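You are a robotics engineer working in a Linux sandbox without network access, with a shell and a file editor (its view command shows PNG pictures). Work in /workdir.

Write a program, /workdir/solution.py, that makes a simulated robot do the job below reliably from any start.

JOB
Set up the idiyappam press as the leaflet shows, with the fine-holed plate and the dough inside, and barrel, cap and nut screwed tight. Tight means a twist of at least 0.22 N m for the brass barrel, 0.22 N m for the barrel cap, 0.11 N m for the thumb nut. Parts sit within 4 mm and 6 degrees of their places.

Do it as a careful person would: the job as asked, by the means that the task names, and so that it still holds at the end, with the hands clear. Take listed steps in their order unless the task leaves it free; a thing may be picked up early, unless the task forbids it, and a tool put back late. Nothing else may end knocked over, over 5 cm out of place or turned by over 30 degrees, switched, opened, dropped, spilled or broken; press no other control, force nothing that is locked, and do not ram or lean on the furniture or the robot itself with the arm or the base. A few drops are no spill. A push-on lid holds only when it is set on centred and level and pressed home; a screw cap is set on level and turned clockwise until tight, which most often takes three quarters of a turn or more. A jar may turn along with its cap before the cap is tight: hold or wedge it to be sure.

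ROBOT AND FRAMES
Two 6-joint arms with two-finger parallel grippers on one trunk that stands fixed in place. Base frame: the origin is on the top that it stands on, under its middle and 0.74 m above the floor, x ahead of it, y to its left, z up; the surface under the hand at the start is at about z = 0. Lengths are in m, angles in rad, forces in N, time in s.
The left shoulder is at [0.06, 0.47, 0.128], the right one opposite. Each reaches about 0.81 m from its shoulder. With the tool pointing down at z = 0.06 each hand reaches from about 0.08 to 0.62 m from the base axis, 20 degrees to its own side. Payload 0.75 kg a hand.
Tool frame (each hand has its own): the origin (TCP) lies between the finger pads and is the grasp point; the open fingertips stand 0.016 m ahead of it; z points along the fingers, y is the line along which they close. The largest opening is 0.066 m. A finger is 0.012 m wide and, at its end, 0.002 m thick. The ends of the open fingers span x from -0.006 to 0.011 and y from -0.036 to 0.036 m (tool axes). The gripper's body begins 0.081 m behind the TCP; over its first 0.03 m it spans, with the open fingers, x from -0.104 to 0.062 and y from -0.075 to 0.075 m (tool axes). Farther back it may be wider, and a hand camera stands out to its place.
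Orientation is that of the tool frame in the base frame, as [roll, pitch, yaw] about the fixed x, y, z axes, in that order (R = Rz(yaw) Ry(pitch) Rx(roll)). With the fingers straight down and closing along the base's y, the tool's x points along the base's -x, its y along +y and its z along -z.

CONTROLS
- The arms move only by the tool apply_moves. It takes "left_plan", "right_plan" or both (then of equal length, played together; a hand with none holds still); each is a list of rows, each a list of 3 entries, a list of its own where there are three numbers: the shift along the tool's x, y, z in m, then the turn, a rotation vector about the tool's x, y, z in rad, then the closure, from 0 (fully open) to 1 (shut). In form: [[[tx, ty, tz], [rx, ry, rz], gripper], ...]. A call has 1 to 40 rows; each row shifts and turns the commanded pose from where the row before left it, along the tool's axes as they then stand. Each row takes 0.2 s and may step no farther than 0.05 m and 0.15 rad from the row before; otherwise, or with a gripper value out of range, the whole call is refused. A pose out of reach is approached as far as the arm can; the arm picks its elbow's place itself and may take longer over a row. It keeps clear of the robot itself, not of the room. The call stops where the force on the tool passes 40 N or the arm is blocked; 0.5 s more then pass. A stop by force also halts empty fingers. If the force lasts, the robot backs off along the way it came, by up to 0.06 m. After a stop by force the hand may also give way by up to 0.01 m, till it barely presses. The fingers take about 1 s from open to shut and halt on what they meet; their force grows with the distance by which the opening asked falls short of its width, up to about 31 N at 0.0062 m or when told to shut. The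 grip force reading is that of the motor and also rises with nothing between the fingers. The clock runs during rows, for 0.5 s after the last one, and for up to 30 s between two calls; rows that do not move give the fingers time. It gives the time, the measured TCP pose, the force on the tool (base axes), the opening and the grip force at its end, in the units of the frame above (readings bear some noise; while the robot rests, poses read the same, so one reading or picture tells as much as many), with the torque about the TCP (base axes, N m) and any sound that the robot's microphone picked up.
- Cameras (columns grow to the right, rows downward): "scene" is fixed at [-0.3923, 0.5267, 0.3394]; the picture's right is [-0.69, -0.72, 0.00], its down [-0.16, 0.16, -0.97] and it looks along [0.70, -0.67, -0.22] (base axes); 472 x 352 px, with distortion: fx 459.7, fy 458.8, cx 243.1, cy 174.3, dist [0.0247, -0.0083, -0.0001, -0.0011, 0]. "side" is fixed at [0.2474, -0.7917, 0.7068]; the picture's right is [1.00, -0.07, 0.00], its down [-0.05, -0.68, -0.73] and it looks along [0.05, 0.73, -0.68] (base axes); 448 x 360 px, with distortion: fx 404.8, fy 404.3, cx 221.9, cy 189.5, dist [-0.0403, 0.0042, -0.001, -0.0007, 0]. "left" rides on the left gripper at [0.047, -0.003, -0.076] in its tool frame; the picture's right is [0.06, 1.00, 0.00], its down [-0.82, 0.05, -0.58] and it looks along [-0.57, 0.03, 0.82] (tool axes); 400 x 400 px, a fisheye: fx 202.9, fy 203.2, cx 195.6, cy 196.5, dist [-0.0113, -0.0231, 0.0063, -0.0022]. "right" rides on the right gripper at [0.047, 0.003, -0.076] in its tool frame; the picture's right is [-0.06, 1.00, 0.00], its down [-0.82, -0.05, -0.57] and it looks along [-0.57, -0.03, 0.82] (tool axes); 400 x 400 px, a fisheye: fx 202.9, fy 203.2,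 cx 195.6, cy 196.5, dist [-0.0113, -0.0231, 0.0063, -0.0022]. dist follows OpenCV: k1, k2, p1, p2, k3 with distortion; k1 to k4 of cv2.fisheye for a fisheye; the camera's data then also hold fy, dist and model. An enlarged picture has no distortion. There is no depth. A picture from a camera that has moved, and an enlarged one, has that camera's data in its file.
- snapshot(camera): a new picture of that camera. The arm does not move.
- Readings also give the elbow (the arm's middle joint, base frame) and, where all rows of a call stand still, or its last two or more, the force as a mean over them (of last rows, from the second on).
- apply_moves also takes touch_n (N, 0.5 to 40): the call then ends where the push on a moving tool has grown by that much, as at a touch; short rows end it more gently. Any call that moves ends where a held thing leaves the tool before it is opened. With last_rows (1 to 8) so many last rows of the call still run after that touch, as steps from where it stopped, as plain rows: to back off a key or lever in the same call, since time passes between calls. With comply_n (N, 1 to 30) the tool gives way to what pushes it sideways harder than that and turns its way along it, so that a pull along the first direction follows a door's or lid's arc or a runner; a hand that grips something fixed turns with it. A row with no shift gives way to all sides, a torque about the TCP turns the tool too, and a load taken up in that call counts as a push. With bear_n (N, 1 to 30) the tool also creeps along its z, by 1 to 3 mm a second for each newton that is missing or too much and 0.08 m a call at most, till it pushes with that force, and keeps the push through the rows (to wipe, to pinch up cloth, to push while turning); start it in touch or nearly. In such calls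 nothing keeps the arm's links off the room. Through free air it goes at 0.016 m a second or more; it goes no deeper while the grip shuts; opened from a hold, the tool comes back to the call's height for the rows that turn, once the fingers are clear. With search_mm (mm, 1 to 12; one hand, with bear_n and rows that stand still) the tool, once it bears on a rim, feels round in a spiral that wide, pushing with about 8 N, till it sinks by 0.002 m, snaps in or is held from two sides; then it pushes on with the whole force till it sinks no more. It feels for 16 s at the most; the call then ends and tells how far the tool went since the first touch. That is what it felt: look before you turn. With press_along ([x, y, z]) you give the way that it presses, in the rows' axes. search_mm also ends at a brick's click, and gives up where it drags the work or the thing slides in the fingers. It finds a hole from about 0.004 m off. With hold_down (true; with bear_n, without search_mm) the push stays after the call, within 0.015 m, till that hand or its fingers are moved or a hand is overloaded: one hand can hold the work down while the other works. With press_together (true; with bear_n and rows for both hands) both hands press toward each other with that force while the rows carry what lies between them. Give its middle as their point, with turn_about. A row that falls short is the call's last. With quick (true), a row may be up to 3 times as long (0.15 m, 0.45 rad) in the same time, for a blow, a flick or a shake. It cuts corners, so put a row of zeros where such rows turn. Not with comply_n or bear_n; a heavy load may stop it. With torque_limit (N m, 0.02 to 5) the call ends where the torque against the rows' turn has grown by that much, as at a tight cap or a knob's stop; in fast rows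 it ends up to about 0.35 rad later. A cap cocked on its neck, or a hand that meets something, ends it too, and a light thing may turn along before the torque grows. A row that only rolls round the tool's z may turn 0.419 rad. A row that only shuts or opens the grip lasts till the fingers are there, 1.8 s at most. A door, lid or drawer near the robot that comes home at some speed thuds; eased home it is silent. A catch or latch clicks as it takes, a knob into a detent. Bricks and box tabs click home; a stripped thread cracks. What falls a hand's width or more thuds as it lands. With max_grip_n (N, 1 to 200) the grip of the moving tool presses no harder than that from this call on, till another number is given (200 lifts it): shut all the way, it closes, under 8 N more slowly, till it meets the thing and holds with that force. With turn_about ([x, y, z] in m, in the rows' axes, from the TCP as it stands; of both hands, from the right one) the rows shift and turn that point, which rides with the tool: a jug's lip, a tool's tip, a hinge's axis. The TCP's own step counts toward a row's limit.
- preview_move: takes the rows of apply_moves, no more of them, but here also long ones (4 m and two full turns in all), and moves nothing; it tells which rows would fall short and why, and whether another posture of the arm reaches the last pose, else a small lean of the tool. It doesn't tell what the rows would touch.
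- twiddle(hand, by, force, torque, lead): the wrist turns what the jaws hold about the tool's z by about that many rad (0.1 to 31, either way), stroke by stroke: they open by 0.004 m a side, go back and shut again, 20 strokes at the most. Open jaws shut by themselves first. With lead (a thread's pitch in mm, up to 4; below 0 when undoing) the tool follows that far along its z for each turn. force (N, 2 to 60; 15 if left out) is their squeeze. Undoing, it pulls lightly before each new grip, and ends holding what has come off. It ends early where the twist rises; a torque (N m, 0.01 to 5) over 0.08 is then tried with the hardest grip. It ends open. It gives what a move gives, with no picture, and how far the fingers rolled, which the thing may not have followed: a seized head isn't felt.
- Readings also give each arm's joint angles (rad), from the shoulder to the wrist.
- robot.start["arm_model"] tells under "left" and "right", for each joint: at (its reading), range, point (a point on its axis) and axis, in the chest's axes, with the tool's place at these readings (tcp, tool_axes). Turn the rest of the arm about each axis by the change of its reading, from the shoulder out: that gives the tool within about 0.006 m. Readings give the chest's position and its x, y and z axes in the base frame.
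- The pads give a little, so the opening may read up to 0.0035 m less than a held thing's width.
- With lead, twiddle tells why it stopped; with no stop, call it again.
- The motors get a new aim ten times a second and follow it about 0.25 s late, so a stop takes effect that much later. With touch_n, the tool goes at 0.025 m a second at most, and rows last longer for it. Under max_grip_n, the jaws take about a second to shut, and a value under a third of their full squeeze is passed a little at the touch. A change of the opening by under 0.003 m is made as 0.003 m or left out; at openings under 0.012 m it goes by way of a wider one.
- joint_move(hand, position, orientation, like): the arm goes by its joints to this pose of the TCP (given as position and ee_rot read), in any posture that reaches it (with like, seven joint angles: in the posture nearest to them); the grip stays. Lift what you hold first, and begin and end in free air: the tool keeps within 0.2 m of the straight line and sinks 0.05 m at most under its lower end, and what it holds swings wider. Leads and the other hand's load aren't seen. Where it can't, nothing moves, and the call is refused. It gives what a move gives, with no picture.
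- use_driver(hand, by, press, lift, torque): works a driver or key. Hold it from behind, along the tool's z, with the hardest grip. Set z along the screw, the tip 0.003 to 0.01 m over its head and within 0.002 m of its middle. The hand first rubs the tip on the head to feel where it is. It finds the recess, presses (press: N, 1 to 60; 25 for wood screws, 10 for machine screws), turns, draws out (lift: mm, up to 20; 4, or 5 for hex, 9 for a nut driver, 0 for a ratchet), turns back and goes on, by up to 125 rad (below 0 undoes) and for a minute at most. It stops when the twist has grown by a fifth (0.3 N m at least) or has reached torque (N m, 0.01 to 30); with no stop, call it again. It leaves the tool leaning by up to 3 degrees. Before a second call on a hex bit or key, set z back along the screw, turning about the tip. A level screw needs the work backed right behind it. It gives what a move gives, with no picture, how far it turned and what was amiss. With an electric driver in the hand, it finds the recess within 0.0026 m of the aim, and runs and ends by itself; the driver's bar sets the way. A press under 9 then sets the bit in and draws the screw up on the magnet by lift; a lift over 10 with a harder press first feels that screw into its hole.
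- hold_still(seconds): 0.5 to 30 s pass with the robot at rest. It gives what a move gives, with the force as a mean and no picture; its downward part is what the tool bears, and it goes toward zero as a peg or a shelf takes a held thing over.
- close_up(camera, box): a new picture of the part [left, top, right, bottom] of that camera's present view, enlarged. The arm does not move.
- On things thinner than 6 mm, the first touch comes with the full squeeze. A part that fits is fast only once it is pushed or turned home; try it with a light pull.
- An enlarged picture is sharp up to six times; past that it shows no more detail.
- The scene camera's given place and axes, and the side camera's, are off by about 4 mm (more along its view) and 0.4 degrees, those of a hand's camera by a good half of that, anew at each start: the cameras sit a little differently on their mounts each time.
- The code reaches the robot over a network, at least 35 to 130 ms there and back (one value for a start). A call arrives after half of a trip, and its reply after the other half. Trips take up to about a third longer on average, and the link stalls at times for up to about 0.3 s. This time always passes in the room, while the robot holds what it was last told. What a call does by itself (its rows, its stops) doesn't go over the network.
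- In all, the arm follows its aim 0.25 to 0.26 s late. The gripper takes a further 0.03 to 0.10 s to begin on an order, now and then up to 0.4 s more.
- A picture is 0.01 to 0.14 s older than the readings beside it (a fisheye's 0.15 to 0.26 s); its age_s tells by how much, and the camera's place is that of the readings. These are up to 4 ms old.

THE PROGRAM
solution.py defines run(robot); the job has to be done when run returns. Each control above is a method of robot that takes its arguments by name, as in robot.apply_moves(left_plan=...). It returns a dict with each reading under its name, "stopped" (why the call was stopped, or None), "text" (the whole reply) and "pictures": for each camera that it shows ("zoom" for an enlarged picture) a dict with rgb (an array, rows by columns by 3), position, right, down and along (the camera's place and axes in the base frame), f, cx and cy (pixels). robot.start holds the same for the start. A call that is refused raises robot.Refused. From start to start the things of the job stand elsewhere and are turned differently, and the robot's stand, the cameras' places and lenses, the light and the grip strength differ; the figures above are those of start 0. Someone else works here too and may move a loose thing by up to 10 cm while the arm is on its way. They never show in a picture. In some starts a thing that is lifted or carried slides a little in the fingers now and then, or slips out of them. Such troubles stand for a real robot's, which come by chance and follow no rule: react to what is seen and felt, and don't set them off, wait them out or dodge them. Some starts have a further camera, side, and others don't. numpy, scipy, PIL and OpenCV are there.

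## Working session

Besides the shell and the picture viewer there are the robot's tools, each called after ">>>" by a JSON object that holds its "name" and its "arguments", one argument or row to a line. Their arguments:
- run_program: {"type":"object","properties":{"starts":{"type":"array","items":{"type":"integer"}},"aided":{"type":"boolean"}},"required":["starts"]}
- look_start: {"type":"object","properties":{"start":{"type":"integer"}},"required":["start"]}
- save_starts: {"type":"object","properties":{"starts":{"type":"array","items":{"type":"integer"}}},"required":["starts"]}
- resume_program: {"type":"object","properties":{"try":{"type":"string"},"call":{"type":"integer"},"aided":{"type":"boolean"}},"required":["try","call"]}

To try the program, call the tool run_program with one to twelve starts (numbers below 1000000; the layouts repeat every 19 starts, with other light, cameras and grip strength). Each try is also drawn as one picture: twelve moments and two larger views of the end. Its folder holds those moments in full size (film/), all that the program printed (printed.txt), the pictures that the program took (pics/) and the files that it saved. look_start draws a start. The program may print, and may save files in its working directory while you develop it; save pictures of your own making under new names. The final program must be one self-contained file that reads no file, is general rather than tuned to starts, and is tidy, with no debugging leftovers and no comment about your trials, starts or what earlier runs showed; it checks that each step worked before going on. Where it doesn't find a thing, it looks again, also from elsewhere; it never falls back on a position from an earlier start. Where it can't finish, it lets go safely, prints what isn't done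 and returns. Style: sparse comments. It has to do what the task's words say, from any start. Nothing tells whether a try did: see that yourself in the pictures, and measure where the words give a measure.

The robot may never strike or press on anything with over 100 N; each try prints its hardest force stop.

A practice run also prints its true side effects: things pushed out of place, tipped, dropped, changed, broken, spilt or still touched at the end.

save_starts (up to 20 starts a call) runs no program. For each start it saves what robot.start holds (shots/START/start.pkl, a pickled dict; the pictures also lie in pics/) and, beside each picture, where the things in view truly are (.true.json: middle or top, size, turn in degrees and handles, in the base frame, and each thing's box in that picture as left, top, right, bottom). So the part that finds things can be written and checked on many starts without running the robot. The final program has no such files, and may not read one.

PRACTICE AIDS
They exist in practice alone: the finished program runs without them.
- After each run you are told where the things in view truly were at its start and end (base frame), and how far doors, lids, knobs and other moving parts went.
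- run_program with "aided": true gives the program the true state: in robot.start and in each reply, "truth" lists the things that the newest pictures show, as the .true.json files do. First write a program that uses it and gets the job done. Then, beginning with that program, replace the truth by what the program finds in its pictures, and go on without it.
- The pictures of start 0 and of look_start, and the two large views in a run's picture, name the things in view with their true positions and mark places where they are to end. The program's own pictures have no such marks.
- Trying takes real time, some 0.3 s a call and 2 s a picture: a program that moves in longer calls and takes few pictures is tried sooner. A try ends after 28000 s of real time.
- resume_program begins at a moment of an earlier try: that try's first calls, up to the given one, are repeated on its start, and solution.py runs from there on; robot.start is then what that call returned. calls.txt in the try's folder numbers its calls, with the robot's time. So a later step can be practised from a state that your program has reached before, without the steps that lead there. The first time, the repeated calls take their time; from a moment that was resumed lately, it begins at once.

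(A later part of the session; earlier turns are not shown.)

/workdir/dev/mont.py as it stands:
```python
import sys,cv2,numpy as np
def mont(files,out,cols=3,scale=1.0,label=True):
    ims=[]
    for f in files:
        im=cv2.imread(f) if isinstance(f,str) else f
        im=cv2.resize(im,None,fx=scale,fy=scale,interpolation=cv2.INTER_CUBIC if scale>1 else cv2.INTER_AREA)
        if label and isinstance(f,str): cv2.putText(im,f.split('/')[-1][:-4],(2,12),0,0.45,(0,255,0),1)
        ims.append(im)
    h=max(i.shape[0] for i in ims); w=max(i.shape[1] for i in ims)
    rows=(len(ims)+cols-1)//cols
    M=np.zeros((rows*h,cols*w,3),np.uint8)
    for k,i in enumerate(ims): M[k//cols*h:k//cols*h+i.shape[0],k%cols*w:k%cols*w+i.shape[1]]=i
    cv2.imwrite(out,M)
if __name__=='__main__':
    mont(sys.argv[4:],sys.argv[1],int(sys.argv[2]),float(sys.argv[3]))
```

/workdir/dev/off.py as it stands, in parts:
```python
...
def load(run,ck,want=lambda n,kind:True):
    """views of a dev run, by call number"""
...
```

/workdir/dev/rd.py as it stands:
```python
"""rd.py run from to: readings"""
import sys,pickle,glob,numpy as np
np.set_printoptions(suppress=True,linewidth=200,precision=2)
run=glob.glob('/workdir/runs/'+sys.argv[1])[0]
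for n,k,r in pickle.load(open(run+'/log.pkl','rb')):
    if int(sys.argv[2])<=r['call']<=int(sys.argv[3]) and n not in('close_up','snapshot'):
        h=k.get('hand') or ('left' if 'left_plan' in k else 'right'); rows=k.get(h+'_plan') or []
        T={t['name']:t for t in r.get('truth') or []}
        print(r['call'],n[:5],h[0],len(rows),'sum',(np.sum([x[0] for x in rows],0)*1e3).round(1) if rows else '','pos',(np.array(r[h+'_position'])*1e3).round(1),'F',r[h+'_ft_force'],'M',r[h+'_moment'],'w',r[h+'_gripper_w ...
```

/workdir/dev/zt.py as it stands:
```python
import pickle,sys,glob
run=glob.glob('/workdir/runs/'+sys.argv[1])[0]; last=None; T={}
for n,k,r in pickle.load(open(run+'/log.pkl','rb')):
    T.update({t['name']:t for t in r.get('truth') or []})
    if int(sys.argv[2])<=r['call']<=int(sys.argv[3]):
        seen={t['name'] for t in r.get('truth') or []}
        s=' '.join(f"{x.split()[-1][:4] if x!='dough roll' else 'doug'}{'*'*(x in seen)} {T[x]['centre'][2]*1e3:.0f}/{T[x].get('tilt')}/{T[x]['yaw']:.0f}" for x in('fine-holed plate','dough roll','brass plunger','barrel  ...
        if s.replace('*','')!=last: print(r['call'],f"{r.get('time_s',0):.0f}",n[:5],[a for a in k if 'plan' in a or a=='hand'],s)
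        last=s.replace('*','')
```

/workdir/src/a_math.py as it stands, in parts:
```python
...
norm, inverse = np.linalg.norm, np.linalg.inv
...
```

```bash
cd /workdir && python3 dev/zt.py 048_start45 470 483 | cut -c1-160;  python3 dev/zt.py 048_start55 604 613| cut -c1-160; python3 dev/mont.py /tmp/m.png 3 1 runs/048_start45/v0457.jpg runs/048_start45/v0465.jpg runs/048_start45/v0471.jpg runs/048_start45/v0515.jpg runs/048_start45/v0522.jpg runs/048_start45/v0469.jpg
```

```text
470 712 apply ['right_plan'] plat* 72/0/45 doug* 99/0/54 plun* 173/0/51 cap* 140/0/25 hand* 207/0/140 nut* 247/4/-23
471 0 close [] plat* 72/0/45 doug* 99/0/54 plun* 173/0/51 cap* 140/0/25 hand* 207/0/140 nut* 248/4/-23
472 713 apply ['right_plan'] plat* 72/0/45 doug* 99/0/54 plun* 173/0/51 cap* 140/0/25 hand* 207/0/140 nut* 245/4/-23
473 714 apply ['right_plan'] plat* 72/0/45 doug* 99/0/54 plun* 173/0/51 cap* 140/0/25 hand* 207/0/140 nut* 243/4/-23
474 716 apply ['right_plan'] plat* 72/0/45 doug* 99/0/54 plun* 173/0/51 cap* 140/0/25 hand* 207/0/140 nut* 240/4/-23
475 717 apply ['right_plan'] plat* 72/0/45 doug* 99/0/54 plun* 173/0/51 cap* 140/0/25 hand* 207/0/140 nut* 239/5/-23
476 717 apply ['right_plan'] plat* 72/0/45 doug* 99/0/54 plun* 173/0/51 cap* 140/0/25 hand* 207/0/140 nut* 237/4/-23
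477 718 apply ['right_plan'] plat* 72/0/45 doug* 99/0/54 plun* 173/0/51 cap* 140/0/25 hand* 207/0/140 nut* 236/4/-23
478 719 apply ['right_plan'] plat* 72/0/45 doug* 97/0/54 plun* 171/0/51 cap* 140/0/25 hand* 205/0/140 nut* 233/4/-23
479 721 apply ['right_plan'] plat* 72/0/45 doug* 97/0/54 plun* 170/0/51 cap* 140/0/25 hand* 204/0/140 nut* 233/5/-23
480 722 apply ['right_plan'] plat* 72/0/45 doug* 96/0/54 plun* 168/1/51 cap* 140/0/25 hand* 202/1/141 nut* 230/5/-23
481 724 apply ['right_plan'] plat* 72/0/45 doug* 98/0/54 plun* 173/0/51 cap* 140/0/25 hand* 206/1/141 nut* 20/160/83
482 726 apply ['right_plan'] plat* 72/0/45 doug* 99/0/54 plun* 173/0/51 cap* 140/0/25 hand* 207/0/141 nut* 10/180/-155
604 1023 apply ['right_plan'] plat* 72/0/-24 doug* 99/0/17 plun* 173/0/106 cap* 140/0/-39 hand* 207/0/-170 nut* 239/0/-56
606 1025 apply ['right_plan'] plat* 72/0/-24 doug* 99/0/17 plun* 173/0/106 cap* 140/0/-39 hand* 207/0/-170 nut* 236/0/-56
607 1026 apply ['right_plan'] plat* 72/0/-24 doug* 99/0/17 plun* 173/0/106 cap* 140/0/-39 hand* 207/0/-170 nut* 242/0/-57
608 1027 apply ['right_plan'] plat* 72/0/-24 doug* 99/0/17 plun* 173/0/106 cap* 140/0/-39 hand* 207/0/-170 nut* 238/1/-56
609 1028 apply ['right_plan'] plat* 72/0/-24 doug* 98/0/17 plun* 173/0/106 cap* 140/0/-39 hand* 207/0/-170 nut* 233/0/-56
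610 1029 apply ['right_plan'] plat* 72/0/-24 doug* 98/0/17 plun* 172/1/106 cap* 140/0/-39 hand* 206/1/-170 nut* 230/0/-57
611 1030 apply ['right_plan'] plat* 72/0/-24 doug* 97/0/17 plun* 170/0/106 cap* 140/0/-39 hand* 204/0/-170 nut* 227/0/-56
612 1033 apply ['right_plan'] plat* 72/0/-24 doug* 97/0/17 plun* 171/0/106 cap* 140/0/-39 hand* 204/0/-170 nut* 228/0/-56
```

View /tmp/m.png

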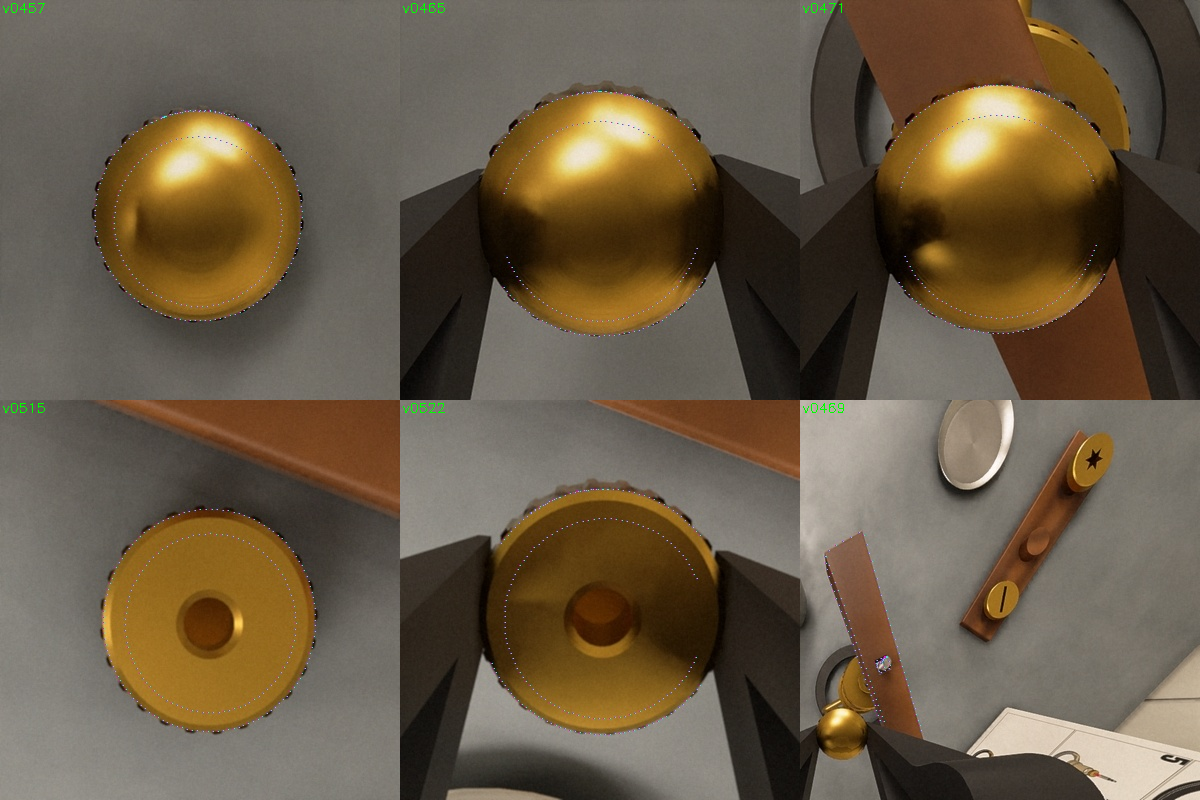

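```bash
cd /workdir && cat > dev/sl.py <<'E'
"""slip-outs: the part before and after"""
import pickle,sys,glob,numpy as np
for run in sorted(sum((glob.glob('/workdir/runs/'+a+'*') for a in sys.argv[1:]),[])):
    L=pickle.load(open(run+'/log.pkl','rb')); T={}; H=[]
    for n,k,r in L: T={**T,**{t['name']:t for t in r.get('truth') or []}}; H.append(T)
    for j,(n,k,r) in enumerate(L):
        if 'left the tool' in str(r.get('stopped')):
            h='left' if 'left_plan' in k else 'right'; p=np.array(L[j-1][2].get(h+'_position',L[j-2][2].get(h+'_position')))
            nm=min((x for x in H[j-1] if x not in('press stand','leaflet')),key=lambda x:np.linalg.norm(H[j-1][x]['centre']-p)); e=H[min(j+25,len(H)-1)][nm]
            print(run[-11:],r['call'],nm,'from',H[j-1][nm]['centre'],H[j-1][nm]['tilt'],'tool',r[h+'_position'],'w',r[h+'_gripper_width'],'g',r[h+'_grip_force'],'to',e['centre'],e['tilt'],r['stopped'][:17])
E
python3 dev/sl.py 048; python3 dev/rd.py 048_start54 228 243 'brass barrel' | cut -c1-220;  python3 dev/rd.py 048_start55 124 140 'brass barrel' | cut -c1-220
```

```text
048_start40 404 thumb nut from [0.462, -0.416, 0.048] 0 tool [0.3846, -0.2332, 0.2713] w 0.0 g 16.6 to [0.406, -0.26, 0.01] 0 stopped in row 17
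048_start44 70 fine-holed plate from [0.298, 0.145, 0.064] 0 tool [0.2703, 0.0431, 0.1479] w 0.0 g 19.5 to [0.255, 0.032, 0.015] 31 stopped in row 9 
048_start49 438 thumb nut from [0.23, -0.131, 0.01] 0 tool [0.2343, -0.1316, 0.0597] w 0.0 g 18.7 to [0.254, -0.167, 0.01] 180 stopped in row 5 
048_start50 222 brass barrel from [0.182, 0.083, 0.064] 97 tool [0.188, 0.0823, 0.1469] w 0.0152 g 0.0 to [0.248, 0.023, 0.029] 97 stopped in row 4 
048_start54 238 brass barrel from [0.3, -0.139, 0.1] 0 tool [0.3221, -0.1577, 0.1293] w 0.0 g 18.2 to [0.302, -0.124, 0.1] 0 stopped in row 11
048_start55 70 fine-holed plate from [0.426, 0.304, 0.061] 0 tool [0.4306, 0.2995, 0.1489] w 0.0 g 0.1 to [0.426, 0.303, 0.026] 0 stopped in row 4 
048_start55 354 barrel cap from [0.362, -0.386, 0.012] 0 tool [0.3628, -0.3858, 0.0627] w 0.0 g 26.3 to [0.363, -0.397, 0.012] 0 stopped in row 5 
228 apply r 3 sum [0. 0. 0.] pos [ 302.7 -142.5  131.8] F [0.5, 1.9, 1.7] M [-0.31, 0.02, -0.04] w 0.0483 g 24.4 None ([0.3, -0.139, 0.1], -87.0, 0)
229 apply r 39 sum [ 0.   0.  10.6] pos [ 305.2 -142.7  130.4] F [-1.2, 0.8, -0.6] M [0.02, -0.03, -0.3] w 0.0478 g 24.1 stopped in row 5 (right hand): ([0.3, -0.139, 0.1], -101.0, 0)
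230 joint r 0 sum  pos [ 305.2 -142.6  130.5] F [-2.2, -2.1, -2.2] M [0.15, -0.18, 0.0] w 0.0478 g 24.1 None ([0.3, -0.139, 0.1], -101.0, 0)
231 apply r 1 sum [-0.7  0.6 -3. ] pos [ 305.2 -142.6  130.5] F [1.5, 1.8, -0.3] M [0.12, 0.14, -0.01] w 0.0478 g 23.6 None ([0.3, -0.139, 0.1], -101.0, 0)
232 apply r 1 sum [0. 0. 0.] pos [ 305.2 -142.6  130.6] F [1.3, 3.2, -1.2] M [-0.11, 0.05, -0.03] w 0.066 g 0.0 None ([0.3, -0.139, 0.1], -101.0, 0)
233 apply r 2 sum [0. 0. 0.] pos [ 305.8 -142.4  130.9] F [2.8, 3.4, -1.0] M [-0.12, 0.14, -0.01] w 0.066 g 0.1 None ([0.3, -0.139, 0.1], -101.0, 0)
235 apply r 1 sum [-3.  -2.3 -3.6] pos [ 302.5 -143.1  132.1] F [0.7, -0.6, -2.5] M [0.09, -0.13, 0.0] w 0.066 g 0.1 None ([0.3, -0.139, 0.1], -101.0, 0)
236 apply r 1 sum [1.3 1.3 4.9] pos [ 302.6 -142.9  132.8] F [-1.3, -2.2, -1.3] M [-0.08, 0.03, 0.03] w 0.066 g 0.0 None ([0.3, -0.139, 0.1], -101.0, 0)
237 apply r 3 sum [0. 0. 0.] pos [ 302.4 -142.5  132.9] F [-2.4, -2.9, 0.1] M [0.25, 0.02, 0.12] w 0.0483 g 25.1 None ([0.3, -0.139, 0.1], -101.0, 0)
238 apply r 39 sum [ 0.   0.  10.6] pos [ 322.1 -157.7  129.3] F [0.7, 0.2, 0.2] M [0.09, -0.02, -0.01] w 0.0 g 18.2 stopped in row 11 (right hand) ([0.302, -0.124, 0.1], -99.0, 0)
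239 joint r 0 sum  pos [ 321.7 -157.9  129.4] F [-1.0, -2.5, -0.5] M [-0.04, 0.0, -0.01] w 0.0 g 18.1 None ([0.302, -0.124, 0.1], -99.0, 0)
240 apply r 1 sum [ 0.5  0.7 -1.2] pos [ 321.8 -157.7  129.6] F [-0.3, -2.2, -1.8] M [0.02, -0.11, -0.01] w 0.0 g 17.9 None ([0.302, -0.124, 0.1], -99.0, 0)
241 apply r 1 sum [0. 0. 0.] pos [ 322.7 -158.   129.8] F [-0.8, -1.5, -2.7] M [0.16, -0.07, -0.03] w 0.0658 g 0.0 None ([0.302, -0.124, 0.1], -99.0, 0)
242 apply r 5 sum [0. 0. 0.] pos [ 335.7 -159.7  137.1] F [10.2, 7.8, 4.4] M [-0.01, 0.24, -0.52] w 0.066 g 0.2 None ([0.295, -0.128, 0.105], -99.0, 4)
124 apply l 16 sum [108.  446.7 -81.8] pos [306.2 505.7 249.8] F [4.2, 0.5, 1.1] M [0.11, -0.14, -0.01] w 0.0659 g 0.1 None ([0.166, 0.192, 0.029], -47.0, 97)
125 apply r 1 sum [0. 0. 0.] pos [ 306.1 -506.1  250.4] F [0.6, -0.1, 0.0] M [-0.01, -0.01, 0.01] w 0.0659 g 0.1 None ([0.166, 0.192, 0.029], -47.0, 97)
126 apply r 29 sum [-463.6  355.1  450.8] pos [197.4 151.7  64.8] F [1.1, 1.3, 2.5] M [-0.09, 0.01, 0.1] w 0.0659 g 0.1 None ([0.166, 0.192, 0.029], -47.0, 97)
128 apply r 5 sum [-4.7 -2.2 33.9] pos [180.2 173.9  42.5] F [-3.0, -9.0, 1.6] M [0.03, 0.05, 0.05] w 0.0659 g 0.1 None ([0.166, 0.192, 0.029], -47.0, 97)
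130 apply r 4 sum [-1.5  0.7 23.9] pos [165.6 187.4  27.1] F [-3.4, -9.7, 1.1] M [-0.05, 0.07, 0.1] w 0.0659 g 0.1 None ([0.166, 0.192, 0.029], -47.0, 97)
132 apply r 1 sum [-2.8 -1.2 -2.4] pos [167.1 190.   29.3] F [1.2, 4.5, 1.6] M [-0.07, 0.02, 0.1] w 0.0659 g 0.1 None ([0.166, 0.192, 0.029], -47.0, 97)
133 apply r 1 sum [-9.1  0.6 -8.2] pos [166.4 188.2  28.3] F [0.3, 1.9, -1.3] M [0.11, 0.01, -0.06] w 0.0659 g 0.1 None ([0.166, 0.192, 0.029], -47.0, 97)
134 apply r 3 sum [0. 0. 0.] pos [166.9 187.9  28.4] F [1.8, 5.8, -0.1] M [-0.02, 0.01, -0.01] w 0.0488 g 32.7 None ([0.166, 0.191, 0.029], -52.0, 97)
135 apply r 5 sum [-34.6  -3.5 -28.7] pos [167.9 181.5  32.9] F [10.9, 27.3, -11.5] M [-0.05, 0.06, 0.07] w 0.0488 g 32.9 None ([0.167, 0.185, 0.033], -25.0, 95)
137 apply r 39 sum [-109.   -63.4 -181.6] pos [168.5 173.3  28.5] F [-4.3, -11.5, 0.4] M [-0.17, 0.03, 0.04] w 0.0488 g 32.9 stopped in row 3 (right hand): ([0.167, 0.176, 0.029], -13.0, 97)
138 apply l 1 sum [0. 0. 0.] pos [304.8 505.7 249.2] F [-0.2, -0.4, -0.2] M [0.02, 0.09, 0.03] w 0.0659 g 0.1 None ([0.167, 0.177, 0.029], -13.0, 97)
139 joint r 0 sum  pos [168.7 173.6  28.5] F [-1.6, -4.0, -3.1] M [0.13, -0.02, -0.13] w 0.0488 g 33.0 None ([0.168, 0.177, 0.029], -13.0, 97)
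140 apply r 4 sum [-50.   -7.9 -24.6] pos [166.5 189.4  59.2] F [1.4, 2.6, -6.5] M [-0.06, 0.03, 0.04] w 0.0488 g 32.8 None ([0.165, 0.192, 0.06], -48.0, 99)
```

```bash
cd /workdir; wc -l src/*.py; ls dev; ls runs | tail -20; cat src/a_math.py src/b_shapes.py
```

```text
  121 src/a_math.py
  148 src/b_shapes.py
  118 src/c_things.py
  158 src/d_view.py
  182 src/e_arm.py
  117 src/f_room.py
  178 src/g_find.py
  190 src/h_cell.py
  103 src/i_plan.py
  463 src/j_job.py
 1778 total
__pycache__
build.py
cal005.pkl
cal011.pkl
caps.py
end.py
kin.py
kin0.py
layouts.py
lg.py
mont.py
non.py
nuts.py
o_a.py
o_b.py
o_c.py
o_d.py
o_dev.py
o_e.py
o_log.py
o_survey.py
o_t.py
o_x.py
off.py
rd.py
sl.py
src_v1
sv.py
t1.py
t10.py
t11.py
t12.py
t13.py
t14.py
t15.py
t16.py
t17.py
t18.py
t19.py
t2.py
t20.py
t21.py
t22.py
t23.py
t24.py
t25.py
t3.py
t30.py
t31.py
t32.py
t33.py
t4.py
t40.py
t41.py
t42.py
t43.py
t44.py
t45.py
t46.py
t47.py
t48.py
t5.py
t50.py
t6.py
t7.py
t8.py
t9.py
vis0.py
zs.py
zt.py
044_start10
044_start18
044_start3
044_start5
044_start8
045_start10
046_start10
047_start10
048_start38
048_start40
048_start42
048_start44
048_start45
048_start47
048_start49
048_start50
048_start51
048_start52
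048_start54
048_start55
"""Sets up the idiyappam press: plate, barrel, dough, plunger, cap, handle and nut, in the leaflet's order.

Things are found and measured by fitting their shapes to the hand cameras' pictures. Poses are 4 x 4 matrices in
the base frame, in metres; shapes are written in millimetres.
"""
import contextlib
import functools
import itertools

import cv2
import numpy as np
from scipy.optimize import least_squares
from scipy.spatial import KDTree
from scipy.spatial.transform import Rotation

MM = 0.001
DEG = np.pi / 180
UP = np.array([0.0, 0.0, 1.0])
norm, inverse = np.linalg.norm, np.linalg.inv


class Trouble(Exception):
    """A step did not work out."""


# ---------------------------------------------------------------- geometry

def rot_x(a):
    c, s = np.cos(a), np.sin(a)
    return np.array([[1, 0, 0], [0, c, -s], [0, s, c]])


def rot_y(a):
    c, s = np.cos(a), np.sin(a)
    return np.array([[c, 0, s], [0, 1, 0], [-s, 0, c]])


def rot_z(a):
    c, s = np.cos(a), np.sin(a)
    return np.array([[c, -s, 0], [s, c, 0], [0, 0, 1]])


def rot_exp(w):
    return cv2.Rodrigues(np.array(w, float))[0]


def rot_log(R):
    return Rotation.from_matrix(R).as_rotvec()


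def pose(p=(0, 0, 0), R=None):
    T = np.eye(4)
    T[:3, 3] = p
    if R is not None:
        T[:3, :3] = R
    return T


def spin(a):
    return pose(R=rot_z(a))


def apply(T, P):
    return np.asarray(P) @ T[:3, :3].T + T[:3, 3]


def nudge(T, x):
    """Shifts T by x[:3] and turns it about its own origin by x[3:], both in the outer frame's axes."""
    return pose(T[:3, 3] + x[:3], rot_exp(x[3:]) @ T[:3, :3])


def gap(A, B):
    """The nudge that takes B to A."""
    return np.r_[A[:3, 3] - B[:3, 3], rot_log(A[:3, :3] @ B[:3, :3].T)]


def shifted(T, d):
    return pose(T[:3, 3] + d, T[:3, :3])


def backed(T, distance):
    return shifted(T, -distance * T[:3, 2])


def unit(v):
    return v / (norm(v, axis=-1, keepdims=True) + 1e-12)


def wrap(a, period=2 * np.pi):
    return (a + period / 2) % period - period / 2


def swing(a, b):
    """The least rotation that takes direction a to direction b."""
    w = np.cross(a, b)
    if norm(w) < 1e-9:
        return np.eye(3) if a @ b > 0 else rot_exp(np.pi * unit(np.cross(a, [0.3, 0.5, 0.8])))
    return rot_exp(unit(w) * np.arctan2(norm(w), a @ b))


def heading(v):
    return np.arctan2(v[1], v[0])


def lean(T):
    return np.arccos(np.clip(T[2, 2], -1, 1))


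def apart(A, B):
    return norm(A[:2, 3] - B[:2, 3])


def around(n):
    return np.arange(n) * 2 * np.pi / n


def line(A, B, step):
    """Poses on the straight way from A to B, without A."""
    d = gap(B, A)
    n = int(max(norm(d[:3]) / step, norm(d[3:]) / 0.12)) + 1
    return [nudge(A, d * k / n) for k in range(1, n + 1)]


# ---------------------------------------------------------------- shapes

def segment(a, b, normal, step):
    n = max(2, int(norm(b - a) / step))
    t = (np.arange(n)[:, None] + 0.5) / n
    return a + t * (b - a), np.tile(unit(b - a), (n, 1)), np.tile(normal, (n, 1)), np.ones(n)


def circle(radius, step):
    a = around(max(8, int(2 * np.pi * radius / step)))
    return np.c_[np.cos(a), np.sin(a), 0 * a]


class Lathe:
    """A body of revolution: a closed, anticlockwise outline of (r, z); a third entry weights a faint edge."""

    def __init__(self, outline):
        self.P = np.array([p[:2] for p in outline], float) * MM
        self.weight = np.array([p[2] if len(p) > 2 else 1.0 for p in outline]) * (self.P[:, 0] > 0)
        self.D = np.roll(self.P, -1, 0) - self.P
        self.N = unit(self.D[:, ::-1] * [1, -1])

    def surface(self, step):
        rings = [p + t * d for p, d in zip(self.P, self.D) for t in np.arange(0, 1, step / norm(d))]
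        return np.concatenate([r * circle(r, step) + z * UP for r, z in rings if r > 0])

    def edges(self, eye, step):
        out = []
        corner = unit(self.N + np.roll(self.N, 1, 0))
        for (r, z), (nr, nz), w in zip(self.P, corner, self.weight):
            if w > 0:
                e = circle(r, step)
                out.append((r * e + z * UP, np.cross(UP, e), nr * e + nz * UP, np.full(len(e), w)))
        for (r, z), (dr, dz), (nr, nz) in zip(self.P, self.D, self.N):
            k = (r * nr - nz * (eye[2] - z)) / (nr * np.hypot(eye[0], eye[1]) + 1e-12)
            if nr > 0.2 and abs(k) < 1 and abs(dz) > 2 * MM:
                for a in heading(eye) + np.arccos(k) * np.array([-1, 1]):
                    e = np.array([np.cos(a), np.sin(a), 0])
                    out.append(segment(r * e + z * UP, (r + dr) * e + (z + dz) * UP, nr * e + nz * UP, step))
        return out

    def hit(self, O, V):
        """How far along each ray O + t V it first meets the surface."""
        first = np.full(len(O), np.inf)
        a0, b0, c0 = (V[:, :2] ** 2).sum(1), (O[:, :2] * V[:, :2]).sum(1), (O[:, :2] ** 2).sum(1)
        for (r, z), (dr, dz) in zip(self.P, self.D):
            if abs(dz) < 1e-7:
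                t = (z - O[:, 2]) / (V[:, 2] + 1e-15)
                rr = c0 + t * (2 * b0 + t * a0)
                ok = (t > 0) & (rr >= min(r, r + dr) ** 2) & (rr <= max(r, r + dr) ** 2)
                first = np.where(ok, np.minimum(first, t), first)
            elif r > 0 or dr > 0:
                u, v = r + dr / dz * (O[:, 2] - z), dr / dz * V[:, 2]
                a, b, c = a0 - v * v + 1e-15, b0 - u * v, c0 - u * u
                disc = b * b - a * c
                for t in (-b + np.sqrt(np.maximum(disc, 0)) * np.array([[-1], [1]])) / a:
                    s = (O[:, 2] + t * V[:, 2] - z) / dz
                    first = np.where((disc > 0) & (t > 0) & (s >= 0) & (s <= 1), np.minimum(first, t), first)
        return first


class Block:
    """A box between two corners, with an optional square hole along z."""

    def __init__(self, low, high, hole=0.0):
        self.low, self.high, self.hole = np.array(low) * MM, np.array(high) * MM, hole * MM

    def surface(self, step):
        ticks = [np.linspace(a, b, int((b - a) / step) + 2) for a, b in zip(self.low, self.high)]
        return np.stack(np.meshgrid(*ticks), -1).reshape(-1, 3)

    def edges(self, eye, step):
        out = []
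        boxes = [(self.low, self.high, 1, step)]
        if self.hole:
            h = self.hole / 2
            boxes.append((np.array([-h, -h, self.low[2]]), np.array([h, h, self.high[2]]), -1, step / 2))
        for low, high, side, ds in boxes:
            for axis in range(3):
                for signs in itertools.product((-1, 1), repeat=2):
                    n = np.insert(np.array(signs, float), axis, 0)
                    a, b = np.where(n > 0, high, low), np.where(n < 0, low, high)
                    out.append(segment(a, b, unit(n * [side, side, 1]), ds))
        return out

    def hit(self, O, V):
        V = np.where(np.abs(V) < 1e-9, 1e-9, V)
        a, b = (self.low - O) / V, (self.high - O) / V
        enter, leave = np.maximum(np.minimum(a, b).max(1), 0), np.maximum(a, b).min(1)
        ok = leave > enter
        if self.hole:
            ends = [np.abs((O + t[:, None] * V)[:, :2]).max(1) < self.hole / 2 for t in (enter, leave)]
            ok &= ~(ends[0] & ends[1])
        return np.where(ok, enter, np.inf)


class Wire:
    """Bare edges from corner to corner."""

    def __init__(self, corners):
        self.corners = np.array(corners) * MM

    def surface(self, step):
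        return self.corners

    def edges(self, eye, step):
        return [segment(a, b, UP, step) for a, b in zip(self.corners, self.corners[1:])]

    def hit(self, O, V):
        return np.full(len(O), np.inf)


def rod(a, b, radius):
    a, b = np.array(a, float), np.array(b, float)
    length = norm(b - a)
    return Lathe([(0, 0), (radius, 0, 0), (radius, length, 0), (0, length)]), pose(a * MM, swing(UP, unit(b - a)))


class Shape:
    """Solids, each alone or paired with its pose in the shape's frame."""

    def __init__(self, *solids, grain=9):
        self.solids = [s if isinstance(s, tuple) else (s, np.eye(4)) for s in solids]
        self.pieces = [apply(T, solid.surface(grain * MM)) for solid, T in self.solids]
        self.points = np.concatenate(self.pieces)
        self.middle = (self.points.min(0) + self.points.max(0)) / 2
        self.radius = norm(self.points - self.middle, axis=1).max() + 2 * MM
        self.tree = KDTree(self.points)

    def edges(self, eye, step):
        """Points, tangents, outward normals and weights of the creases and outlines."""
        parts = []
        for solid, T in self.solids:
            R = T[:3, :3].T
            parts += [(apply(T, p), t @ R, n @ R, w) for p, t, n, w in solid.edges(apply(inverse(T), eye), step)]
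        return [np.concatenate(column) for column in zip(*parts)]

    def hit(self, T, O, V):
        """The first hit along each ray, with the shape standing at T."""
        O, V = np.broadcast_to(apply(inverse(T), O), V.shape), V @ T[:3, :3]
        first = np.full(len(V), np.inf)
        near = norm(np.cross(self.middle - O, unit(V)), axis=1) < self.radius
        if near.any():
            first[near] = np.min([solid.hit(apply(inverse(S), O[near]), V[near] @ inverse(S)[:3, :3].T)
                                  for solid, S in self.solids], axis=0)
        return first
```

```bash
cd /workdir; cat src/c_things.py src/d_view.py
```

```text
# ---------------------------------------------------------------- things

RING = Lathe([(62, 1), (80, 1), (80, 9, 0.5), (78, 11, 0.5), (62, 11)])
HEAD = Lathe([(19, 51), (36, 51), (36, 60), (27.5, 60, 0.2), (27.5, 71, 0.6), (26.5, 72, 0.6), (24.6, 72), (24.6, 68),
              (19, 68)])
LEGS = [rod(rot_z(a) @ upper, rot_z(a) @ lower, 4.9) for a in around(3) + np.pi / 2
        for upper, lower in (((37, 0, 53), (61, 0, 43.5)), ((68, 0, 32), (71, 0, 12)))]
PLATE = Lathe([(0, 0), (22, 0), (23, 1), (23, 7), (22, 8), (0, 8)])
BARREL = Lathe([(29, 0), (31.5, 0), (31.5, 19), (29.5, 21), (24.5, 21, 0.5), (24.5, 79), (23.5, 80, 0.6),
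                (22, 80, 0.6), (21, 79), (21, 16.6), (29, 16.6)])
DOUGH = Lathe([(0, 0), (16.1, 0), (19.35, 3), (19.35, 42), (16.1, 45), (0, 45)])
DISC = Lathe([(0, 0), (19.4, 0), (20.35, 0.9), (20.35, 8.65), (6, 11.8), (0, 11.8)])
STEM = [Lathe([(0, 11.8), (6, 11.8, 0), (6, 78), (0, 78)]), Block((-3.48, -3.48, 78), (3.48, 3.48, 91.9)),
        Lathe([(0, 91.9), (2.97, 91.9, 0), (2.97, 103.5, 0.5), (2, 105), (0, 105)])]
CAP = Lathe([(26, 0), (28.5, 0), (28.5, 15.5), (27, 17), (12, 17, 0.5), (12, 23), (11, 24), (6.6, 24), (6.6, 14),
             (26, 14)])
HANDLE = Block((-69.7, -11.9, 0.2), (69.7, 11.9, 15.8), hole=8.3)
NUT = Lathe([(0, 0), (14.05, 0), (14.05, 12), (11, 16.1, 0.3), (0, 19)])
BOARD = Block((-117.5, -30, 0), (117.5, 30, 12))
SAUCER = Lathe([(0, 0), (30, 0, 0), (48, 9.5, 0.5), (47.5, 11), (30, 4.5, 0.3), (0, 4.5)])
SHEET = Block((-210, 0, 0), (210, 2, 326)), pose((0, -0.0965, 0), rot_x(-35.7 * DEG))
OPENING, FINGER_REACH = 0.066, 0.016
FINGER_END = np.array([(-2 * MM, 0, FINGER_REACH), (9 * MM, 0, FINGER_REACH)])
SAUCER_FLOOR, PEG_TOP, PEGS = 4.5 * MM, 22 * MM, (0, -0.08, 0.08)


class Thing:
    """A thing on the table; patch is the part of it that has its colour, period its symmetry about its axis."""

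    def __init__(self, name, colour, patch, others=(), period=0.0, grain=9):
        self.name, self.colour, self.period = name, colour, period
        self.patch, self.shape = Shape(*patch, grain=grain), Shape(*patch, *others, grain=grain)
        self.rests = [np.eye(4)]
        self.T = None

    def add_rests(self, *tilts):
        for tilt in tilts:
            T = pose(R=rot_y(tilt * DEG))
            middle = apply(T, self.shape.middle)
            self.rests.append(shifted(T, -np.r_[middle[:2], apply(T, self.shape.points)[:, 2].min()]))

    def centre(self, T=None):
        return apply(self.T if T is None else T, self.shape.middle)


class Part(Thing):
    """A thing that is handled; it ends `seat` above the table.

    It is gripped across `width` at `height` on its axis, with the fingertips down to `tips`, and put on with
    the hand leaning by `slant` degrees at the most; the hand is clear of it `away` farther back.
    A thread is given as the height at which it starts, its pitch and the twist that makes it tight.
    """

    def __init__(self, name, colour, patch, others=(), *, seat, width, height, tips, slant=0, away=60, squeeze=200,
                 give=5, rim=0, thread=(0, 0, 0), period=0.0, tilts=()):
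        super().__init__(name, colour, patch, others, period)
        self.seat, self.width, self.height, self.tips = seat * MM, width * MM, height * MM, tips * MM
        self.slant, self.away, self.squeeze, self.give, self.rim = slant * DEG, away * MM, squeeze, give * MM, rim * MM
        self.rise, self.pitch, self.torque = thread[0] * MM, thread[1] * MM, thread[2]
        self.opening = min(OPENING, self.width + 22 * MM)
        self.length = self.shape.points[:, 2].max()
        self.host = None
        self.add_rests(*tilts)

    def grip(self, turn, tilt):
        """The tool's pose in the part's frame."""
        height, depth = self.height, FINGER_REACH - (self.height - self.tips)
        if abs(tilt) > 40 * DEG:
            height, depth = min(height, 0.56 * self.length), min(depth + 2 * MM, 11 * MM)
        beside = 3 * MM if tilt or (self.slant and not self.torque) else 0
        return spin(turn) @ pose(height * UP, rot_y(np.pi + tilt)) @ pose((-beside, 0, -depth))

    def drop(self, G):
        """How far above its seat the part is let go: on its thread, or so that the fingers stay off a rim."""
        tips = apply(G, FINGER_END)[:, 2].min()
        return max(self.rim + 1.5 * MM - tips - self.seat, self.rise)

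    def fills(self, width):
        return -self.give < width - self.width < 2.5 * MM


class Kit:
    """Everything on the table. The parts are listed in the order in which they go on, each lined up on its host."""

    def __init__(self):
        self.stand = Part("stand", "brass", [HEAD, *LEGS], [RING], seat=0, width=55, height=67.5, tips=62.5,
                          period=2 * np.pi / 3)
        self.plate = Part("fine-holed plate", "brass", [PLATE], seat=68, width=46, height=6, tips=3.5, slant=15,
                          rim=72)
        self.barrel = Part("barrel", "brass", [BARREL], seat=60, width=49, height=65, tips=55, slant=75,
                           thread=(8, 3.2, 0.22), tilts=(96.9, 180))
        self.dough = Part("dough", "white", [DOUGH], seat=76, width=38.7, height=36, tips=30, slant=30, squeeze=3,
                          give=12, rim=140, tilts=(90,))
        self.plunger = Part("plunger", "brass", [DISC], STEM, seat=121, width=12, height=66, tips=58, slant=30,
                            period=np.pi / 2, tilts=(100.5,))
        self.cap = Part("cap", "brass", [CAP], seat=128, width=57, height=11.5, tips=7, away=96,
                        thread=(8, 3.2, 0.22), tilts=(90, 180))
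        self.handle = Part("handle", "wood", [HANDLE], seat=199, width=24, height=9, tips=4, away=35, period=np.pi)
        self.nut = Part("nut", "brass", [NUT], seat=215, width=28.4, height=8, tips=4, slant=30, away=22,
                        thread=(5.5, 1, 0.11), tilts=(90, 180))
        self.parts = [self.plate, self.barrel, self.dough, self.plunger, self.cap, self.handle, self.nut]
        for part, host in zip(self.parts, [self.stand] * 2 + [self.barrel] * 3 + [self.plunger, self.handle]):
            part.host = host
        self.leaflet = Thing("leaflet", "pale", [SHEET], grain=16)
        self.rest = Thing("plate rest", "warm", [BOARD], period=np.pi)
        self.saucer = Thing("saucer", "steel", [SAUCER])
        self.dish = Thing("dough on its saucer", "white", [rod((0, 0, 48), (0, 0, 49), 17)],
                          [SAUCER, (DOUGH, pose(SAUCER_FLOOR * UP))])
        self.spares = [Thing("spare plate", "brass", [PLATE]) for _ in range(2)]
        self.things = [self.stand, *self.parts, self.leaflet, self.rest, self.saucer, *self.spares]

    def press(self, parts):
        """The stand with these parts on it, as one thing."""
        brass = [(solid, pose(part.seat * UP) @ T) for part in (self.stand, *parts) if part.colour == "brass"
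                 for solid, T in part.patch.solids]
        return Thing("press", "brass", brass, [RING], self.stand.period)


# ---------------------------------------------------------------- pictures

# Convex pieces of the finger on the +y side, y counted from its pad.
FINGER = [np.array(piece) * MM for piece in (
    [(8.5, 0, 16), (-1.3, 0, 16), (8.5, 2, 16), (-1.3, 2, 16), (19.5, 6, -37), (19.5, 25, -37), (-27, 7, -55)],
    [(22, 7, -40), (26, 7, -50), (26, 32, -50), (24, 32, -60), (24, 7, -60), (20, 32, -37), (-27, 7, -55),
     (-13, 6, -71), (10, 32, -71)])]
FINGERTIP = np.array([(-10.6, 2.46, -10), (-1.29, -0.15, 15.62), (8.52, -0.06, 15.87), (8.37, 1.53, 16.29),
                      (13.7, 12.9, -10)])
FINE = (3, 2, 1.4, 1, 0.8)
WIDE = (12, 8, 5, *FINE)


class View:
    """A hand camera's picture, with the arm's joint angles and opening at that time."""

    def __init__(self, picture, arm):
        self.rgb, self.arm, self.q, self.width = picture["rgb"], arm, arm.q, arm.width
        self.size = np.array(self.rgb.shape[1::-1])
        self.focal = np.array([picture["f"], picture.get("fy", picture["f"])])
        self.middle = np.array([picture["cx"], picture["cy"]])
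        self.fisheye = np.array(picture["dist"]) if picture.get("model") == "fisheye" else None
        lab = cv2.cvtColor(self.rgb.astype(np.float32) / 255, cv2.COLOR_RGB2Lab)
        self.lab = cv2.GaussianBlur(lab, (0, 0), 0.7)
        self.gx, self.gy = cv2.Scharr(self.lab, -1, 1, 0) / 32, cv2.Scharr(self.lab, -1, 0, 1) / 32
        self.place()
        hue, saturation, value = cv2.split(cv2.cvtColor(self.rgb.astype(np.float32) / 255, cv2.COLOR_RGB2HSV))
        warm = (saturation > 0.45) & (value > 0.1) & (hue > 5) & (hue < 65)
        light = self.lab[..., 0]
        table = np.percentile(light[self.free], 40) if self.free.any() else 0
        nearby = cv2.medianBlur(light.astype(np.uint8), min(int(self.focal[0] / 4) * 2 + 1, 255))
        self.colours = {"brass": warm & (hue > 30), "wood": warm & (hue <= 30), "warm": warm,
                        "pale": (light > table + 14) & (saturation < 0.3),
                        "steel": (light > np.maximum(nearby + 4, table + 9)) & (saturation < 0.3),
                        "white": (light > np.maximum(nearby + 17, table + 24)) & (saturation < 0.3)}

    def place(self):
        """Sets the camera's pose and the mask of usable pixels from the arm's present calibration."""
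        self.tool = self.arm.tool_at(self.q)
        self.T = self.tool @ self.arm.mount
        self.eye = self.T[:3, 3]
        free = np.ones(self.rgb.shape[:2], np.uint8)
        for piece, side in itertools.product(FINGER, (-1, 1)):
            corners = (piece + [0, self.width / 2, 0]) * [1, side, 1]
            uv = self.project(apply(self.tool, corners))
            cv2.fillConvexPoly(free, cv2.convexHull(np.clip(uv, -3e4, 3e4).astype(np.int32)), 0)
        free = cv2.erode(free, np.ones((3, 3), np.uint8), iterations=int(2 + self.focal[0] / 100))
        self.free = free > 0
        if self.fisheye is not None:
            rows, columns = np.indices(free.shape)
            self.free &= (np.hypot(columns - self.middle[0], rows - self.middle[1]) < 205) & (rows < 340)

    def project(self, P):
        P = (P - self.eye) @ self.T[:3, :3]
        if self.fisheye is None:
            return P[:, :2] / np.maximum(P[:, 2:], MM) * self.focal + self.middle
        r = np.hypot(P[:, 0], P[:, 1]) + 1e-12
        angle = np.minimum(np.arctan2(r, P[:, 2]), 1.5)
        bent = angle * np.polyval(np.r_[self.fisheye[::-1], 1], angle ** 2)
        return P[:, :2] * (bent / r)[:, None] * self.focal + self.middle

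    def rays(self, uv):
        xy = (uv - self.middle) / self.focal
        if self.fisheye is not None:
            xy = cv2.fisheye.undistortPoints(xy[None], np.eye(3), self.fisheye)[0]
        return unit(np.c_[xy, np.ones(len(xy))]) @ self.T[:3, :3].T

    def at_height(self, uv, z):
        rays = self.rays(np.reshape(uv, (-1, 2)))
        return self.eye + rays * (z - self.eye[2]) / np.minimum(rays[:, 2:], -1e-3)

    def sample(self, mask, uv):
        inside = ((uv > 3) & (uv < self.size - 4)).all(1)
        u, v = np.where(inside[:, None], uv, 0).round().astype(int).T
        return inside & mask[v, u]

    def edges_near(self, P, tangents, reach):
        """For each point, the offsets and strengths of the picture's edges that run along its tangent."""
        uv = self.project(P)
        along = unit(self.project(P + tangents * 1e-4) - uv)
        across = along[:, ::-1] * [1, -1]
        d = np.arange(-reach, reach + 0.1, 0.5)
        gx = gy = 0
        for k in (-1.2, 0, 1.2):
            where = (uv[:, None] + d[:, None] * across[:, None] + k * along[:, None]).astype(np.float32)
            gx = gx + cv2.remap(self.gx, where, None, cv2.INTER_CUBIC) / 3
            gy = gy + cv2.remap(self.gy, where, None, cv2.INTER_CUBIC) / 3
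        slope, stray = (norm(gx * e[:, 0, None, None] + gy * e[:, 1, None, None], axis=2) for e in (across, along))
        a, b, c = slope[:, :-2], slope[:, 1:-1], slope[:, 2:]
        peak = np.where((b > a) & (b >= c) & (b > 2 * stray[:, 1:-1]), b, 0)
        offset = d[1:-1] + 0.25 * (a - c) / np.minimum(a - 2 * b + c, -1e-6)
        best = np.argsort(-peak, 1)[:, :4]
        peak = np.take_along_axis(peak, best, 1)
        return uv, across, np.take_along_axis(offset, best, 1), peak ** 2 / (peak ** 2 + 4)

    def visible_edges(self, shape, T, hiders):
        step = 5 * norm(apply(T, shape.middle) - self.eye) / self.focal[0]
        X, tangents, normals, weights = shape.edges(apply(inverse(T), self.eye), step)
        P = apply(T, X + 0.15 * MM * normals)
        seen = self.sample(self.free, self.project(P))
        for other, S in [(shape, T), *hiders]:
            seen[seen] = other.hit(S, P[seen], self.eye - P[seen]) > 1
        return X[seen], tangents[seen], weights[seen]


class Fit:
    """Moves a shape till its edges lie on those in the views.

    spread is how far it may stray from the guess, in shifts and turns along the given axes.
    """

    def __init__(self, views, shape, guess, spread, hiders=(), blurs=FINE, axes=np.eye(3)):
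        self.T, self.quality = guess, 0.0
        root = np.kron(np.eye(2), axes) / spread
        for blur in blurs:
            found = [edges for edges in (self.edges(view, shape, hiders, blur) for view in views) if edges]
            if not found:
                self.quality = 0.0
                return
            J, weights, offsets, strengths = (np.concatenate(column) for column in zip(*found))
            step, back = np.zeros(6), gap(guess, self.T)
            prior = root @ root.T * max(weights.sum() / 10, 1)  # the edge points' errors go together
            for _ in range(8):
                vote = strengths * np.exp(-0.5 * ((offsets - (J @ step)[:, None]) / blur) ** 2)
                total = vote.sum(1)
                trust = weights * total / (total + 0.15)
                weighted = J * trust[:, None] / blur ** 2
                self.information = J.T @ weighted
                wanted = (vote * offsets).sum(1) / (total + 1e-9)
                step = np.linalg.solve(self.information + prior, weighted.T @ wanted + prior @ back)
            self.T, self.quality = nudge(self.T, step), trust.sum() / weights.sum()

    def edges(self, view, shape, hiders, blur):
        """How the shape's visible edge points move across the picture with its pose, and the edges near them."""
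        X, tangents, weights = view.visible_edges(shape, self.T, hiders)
        if len(X) < 6:
            return None
        P = apply(self.T, X)
        uv, across, offsets, strengths = view.edges_near(P, tangents @ self.T[:3, :3].T, int(2.5 * blur + 2))
        G = np.stack([((view.project(P + e * 1e-5) - uv) * across).sum(1) / 1e-5 for e in np.eye(3)], 1)
        return np.c_[G, np.cross(P - self.T[:3, 3], G)], weights, offsets, strengths


def best_fit(views, shape, guess, spread, hiders=(), axes=np.eye(3), good=0.7):
    """Fits from the guess and from poses round it, till one fit is good."""
    steps = np.kron(np.eye(2), axes) * spread
    loosest = [steps[:, i] for i in np.argsort(-norm(steps, axis=0) * ([1] * 3 + [shape.radius] * 2 + [0]))[:3]]
    tries = [(0, FINE), (0, WIDE[2:]), (0, WIDE)] + [(k * d, WIDE[1:]) for d in loosest for k in (-0.6, 0.6)]
    best = None
    for step, blurs in tries:
        fit = Fit(views, shape, nudge(guess, step + np.zeros(6)), spread, hiders, blurs, axes)
        if best is None or fit.quality > best.quality:
            best = fit
        if best.quality > good:
            break
    return best
```

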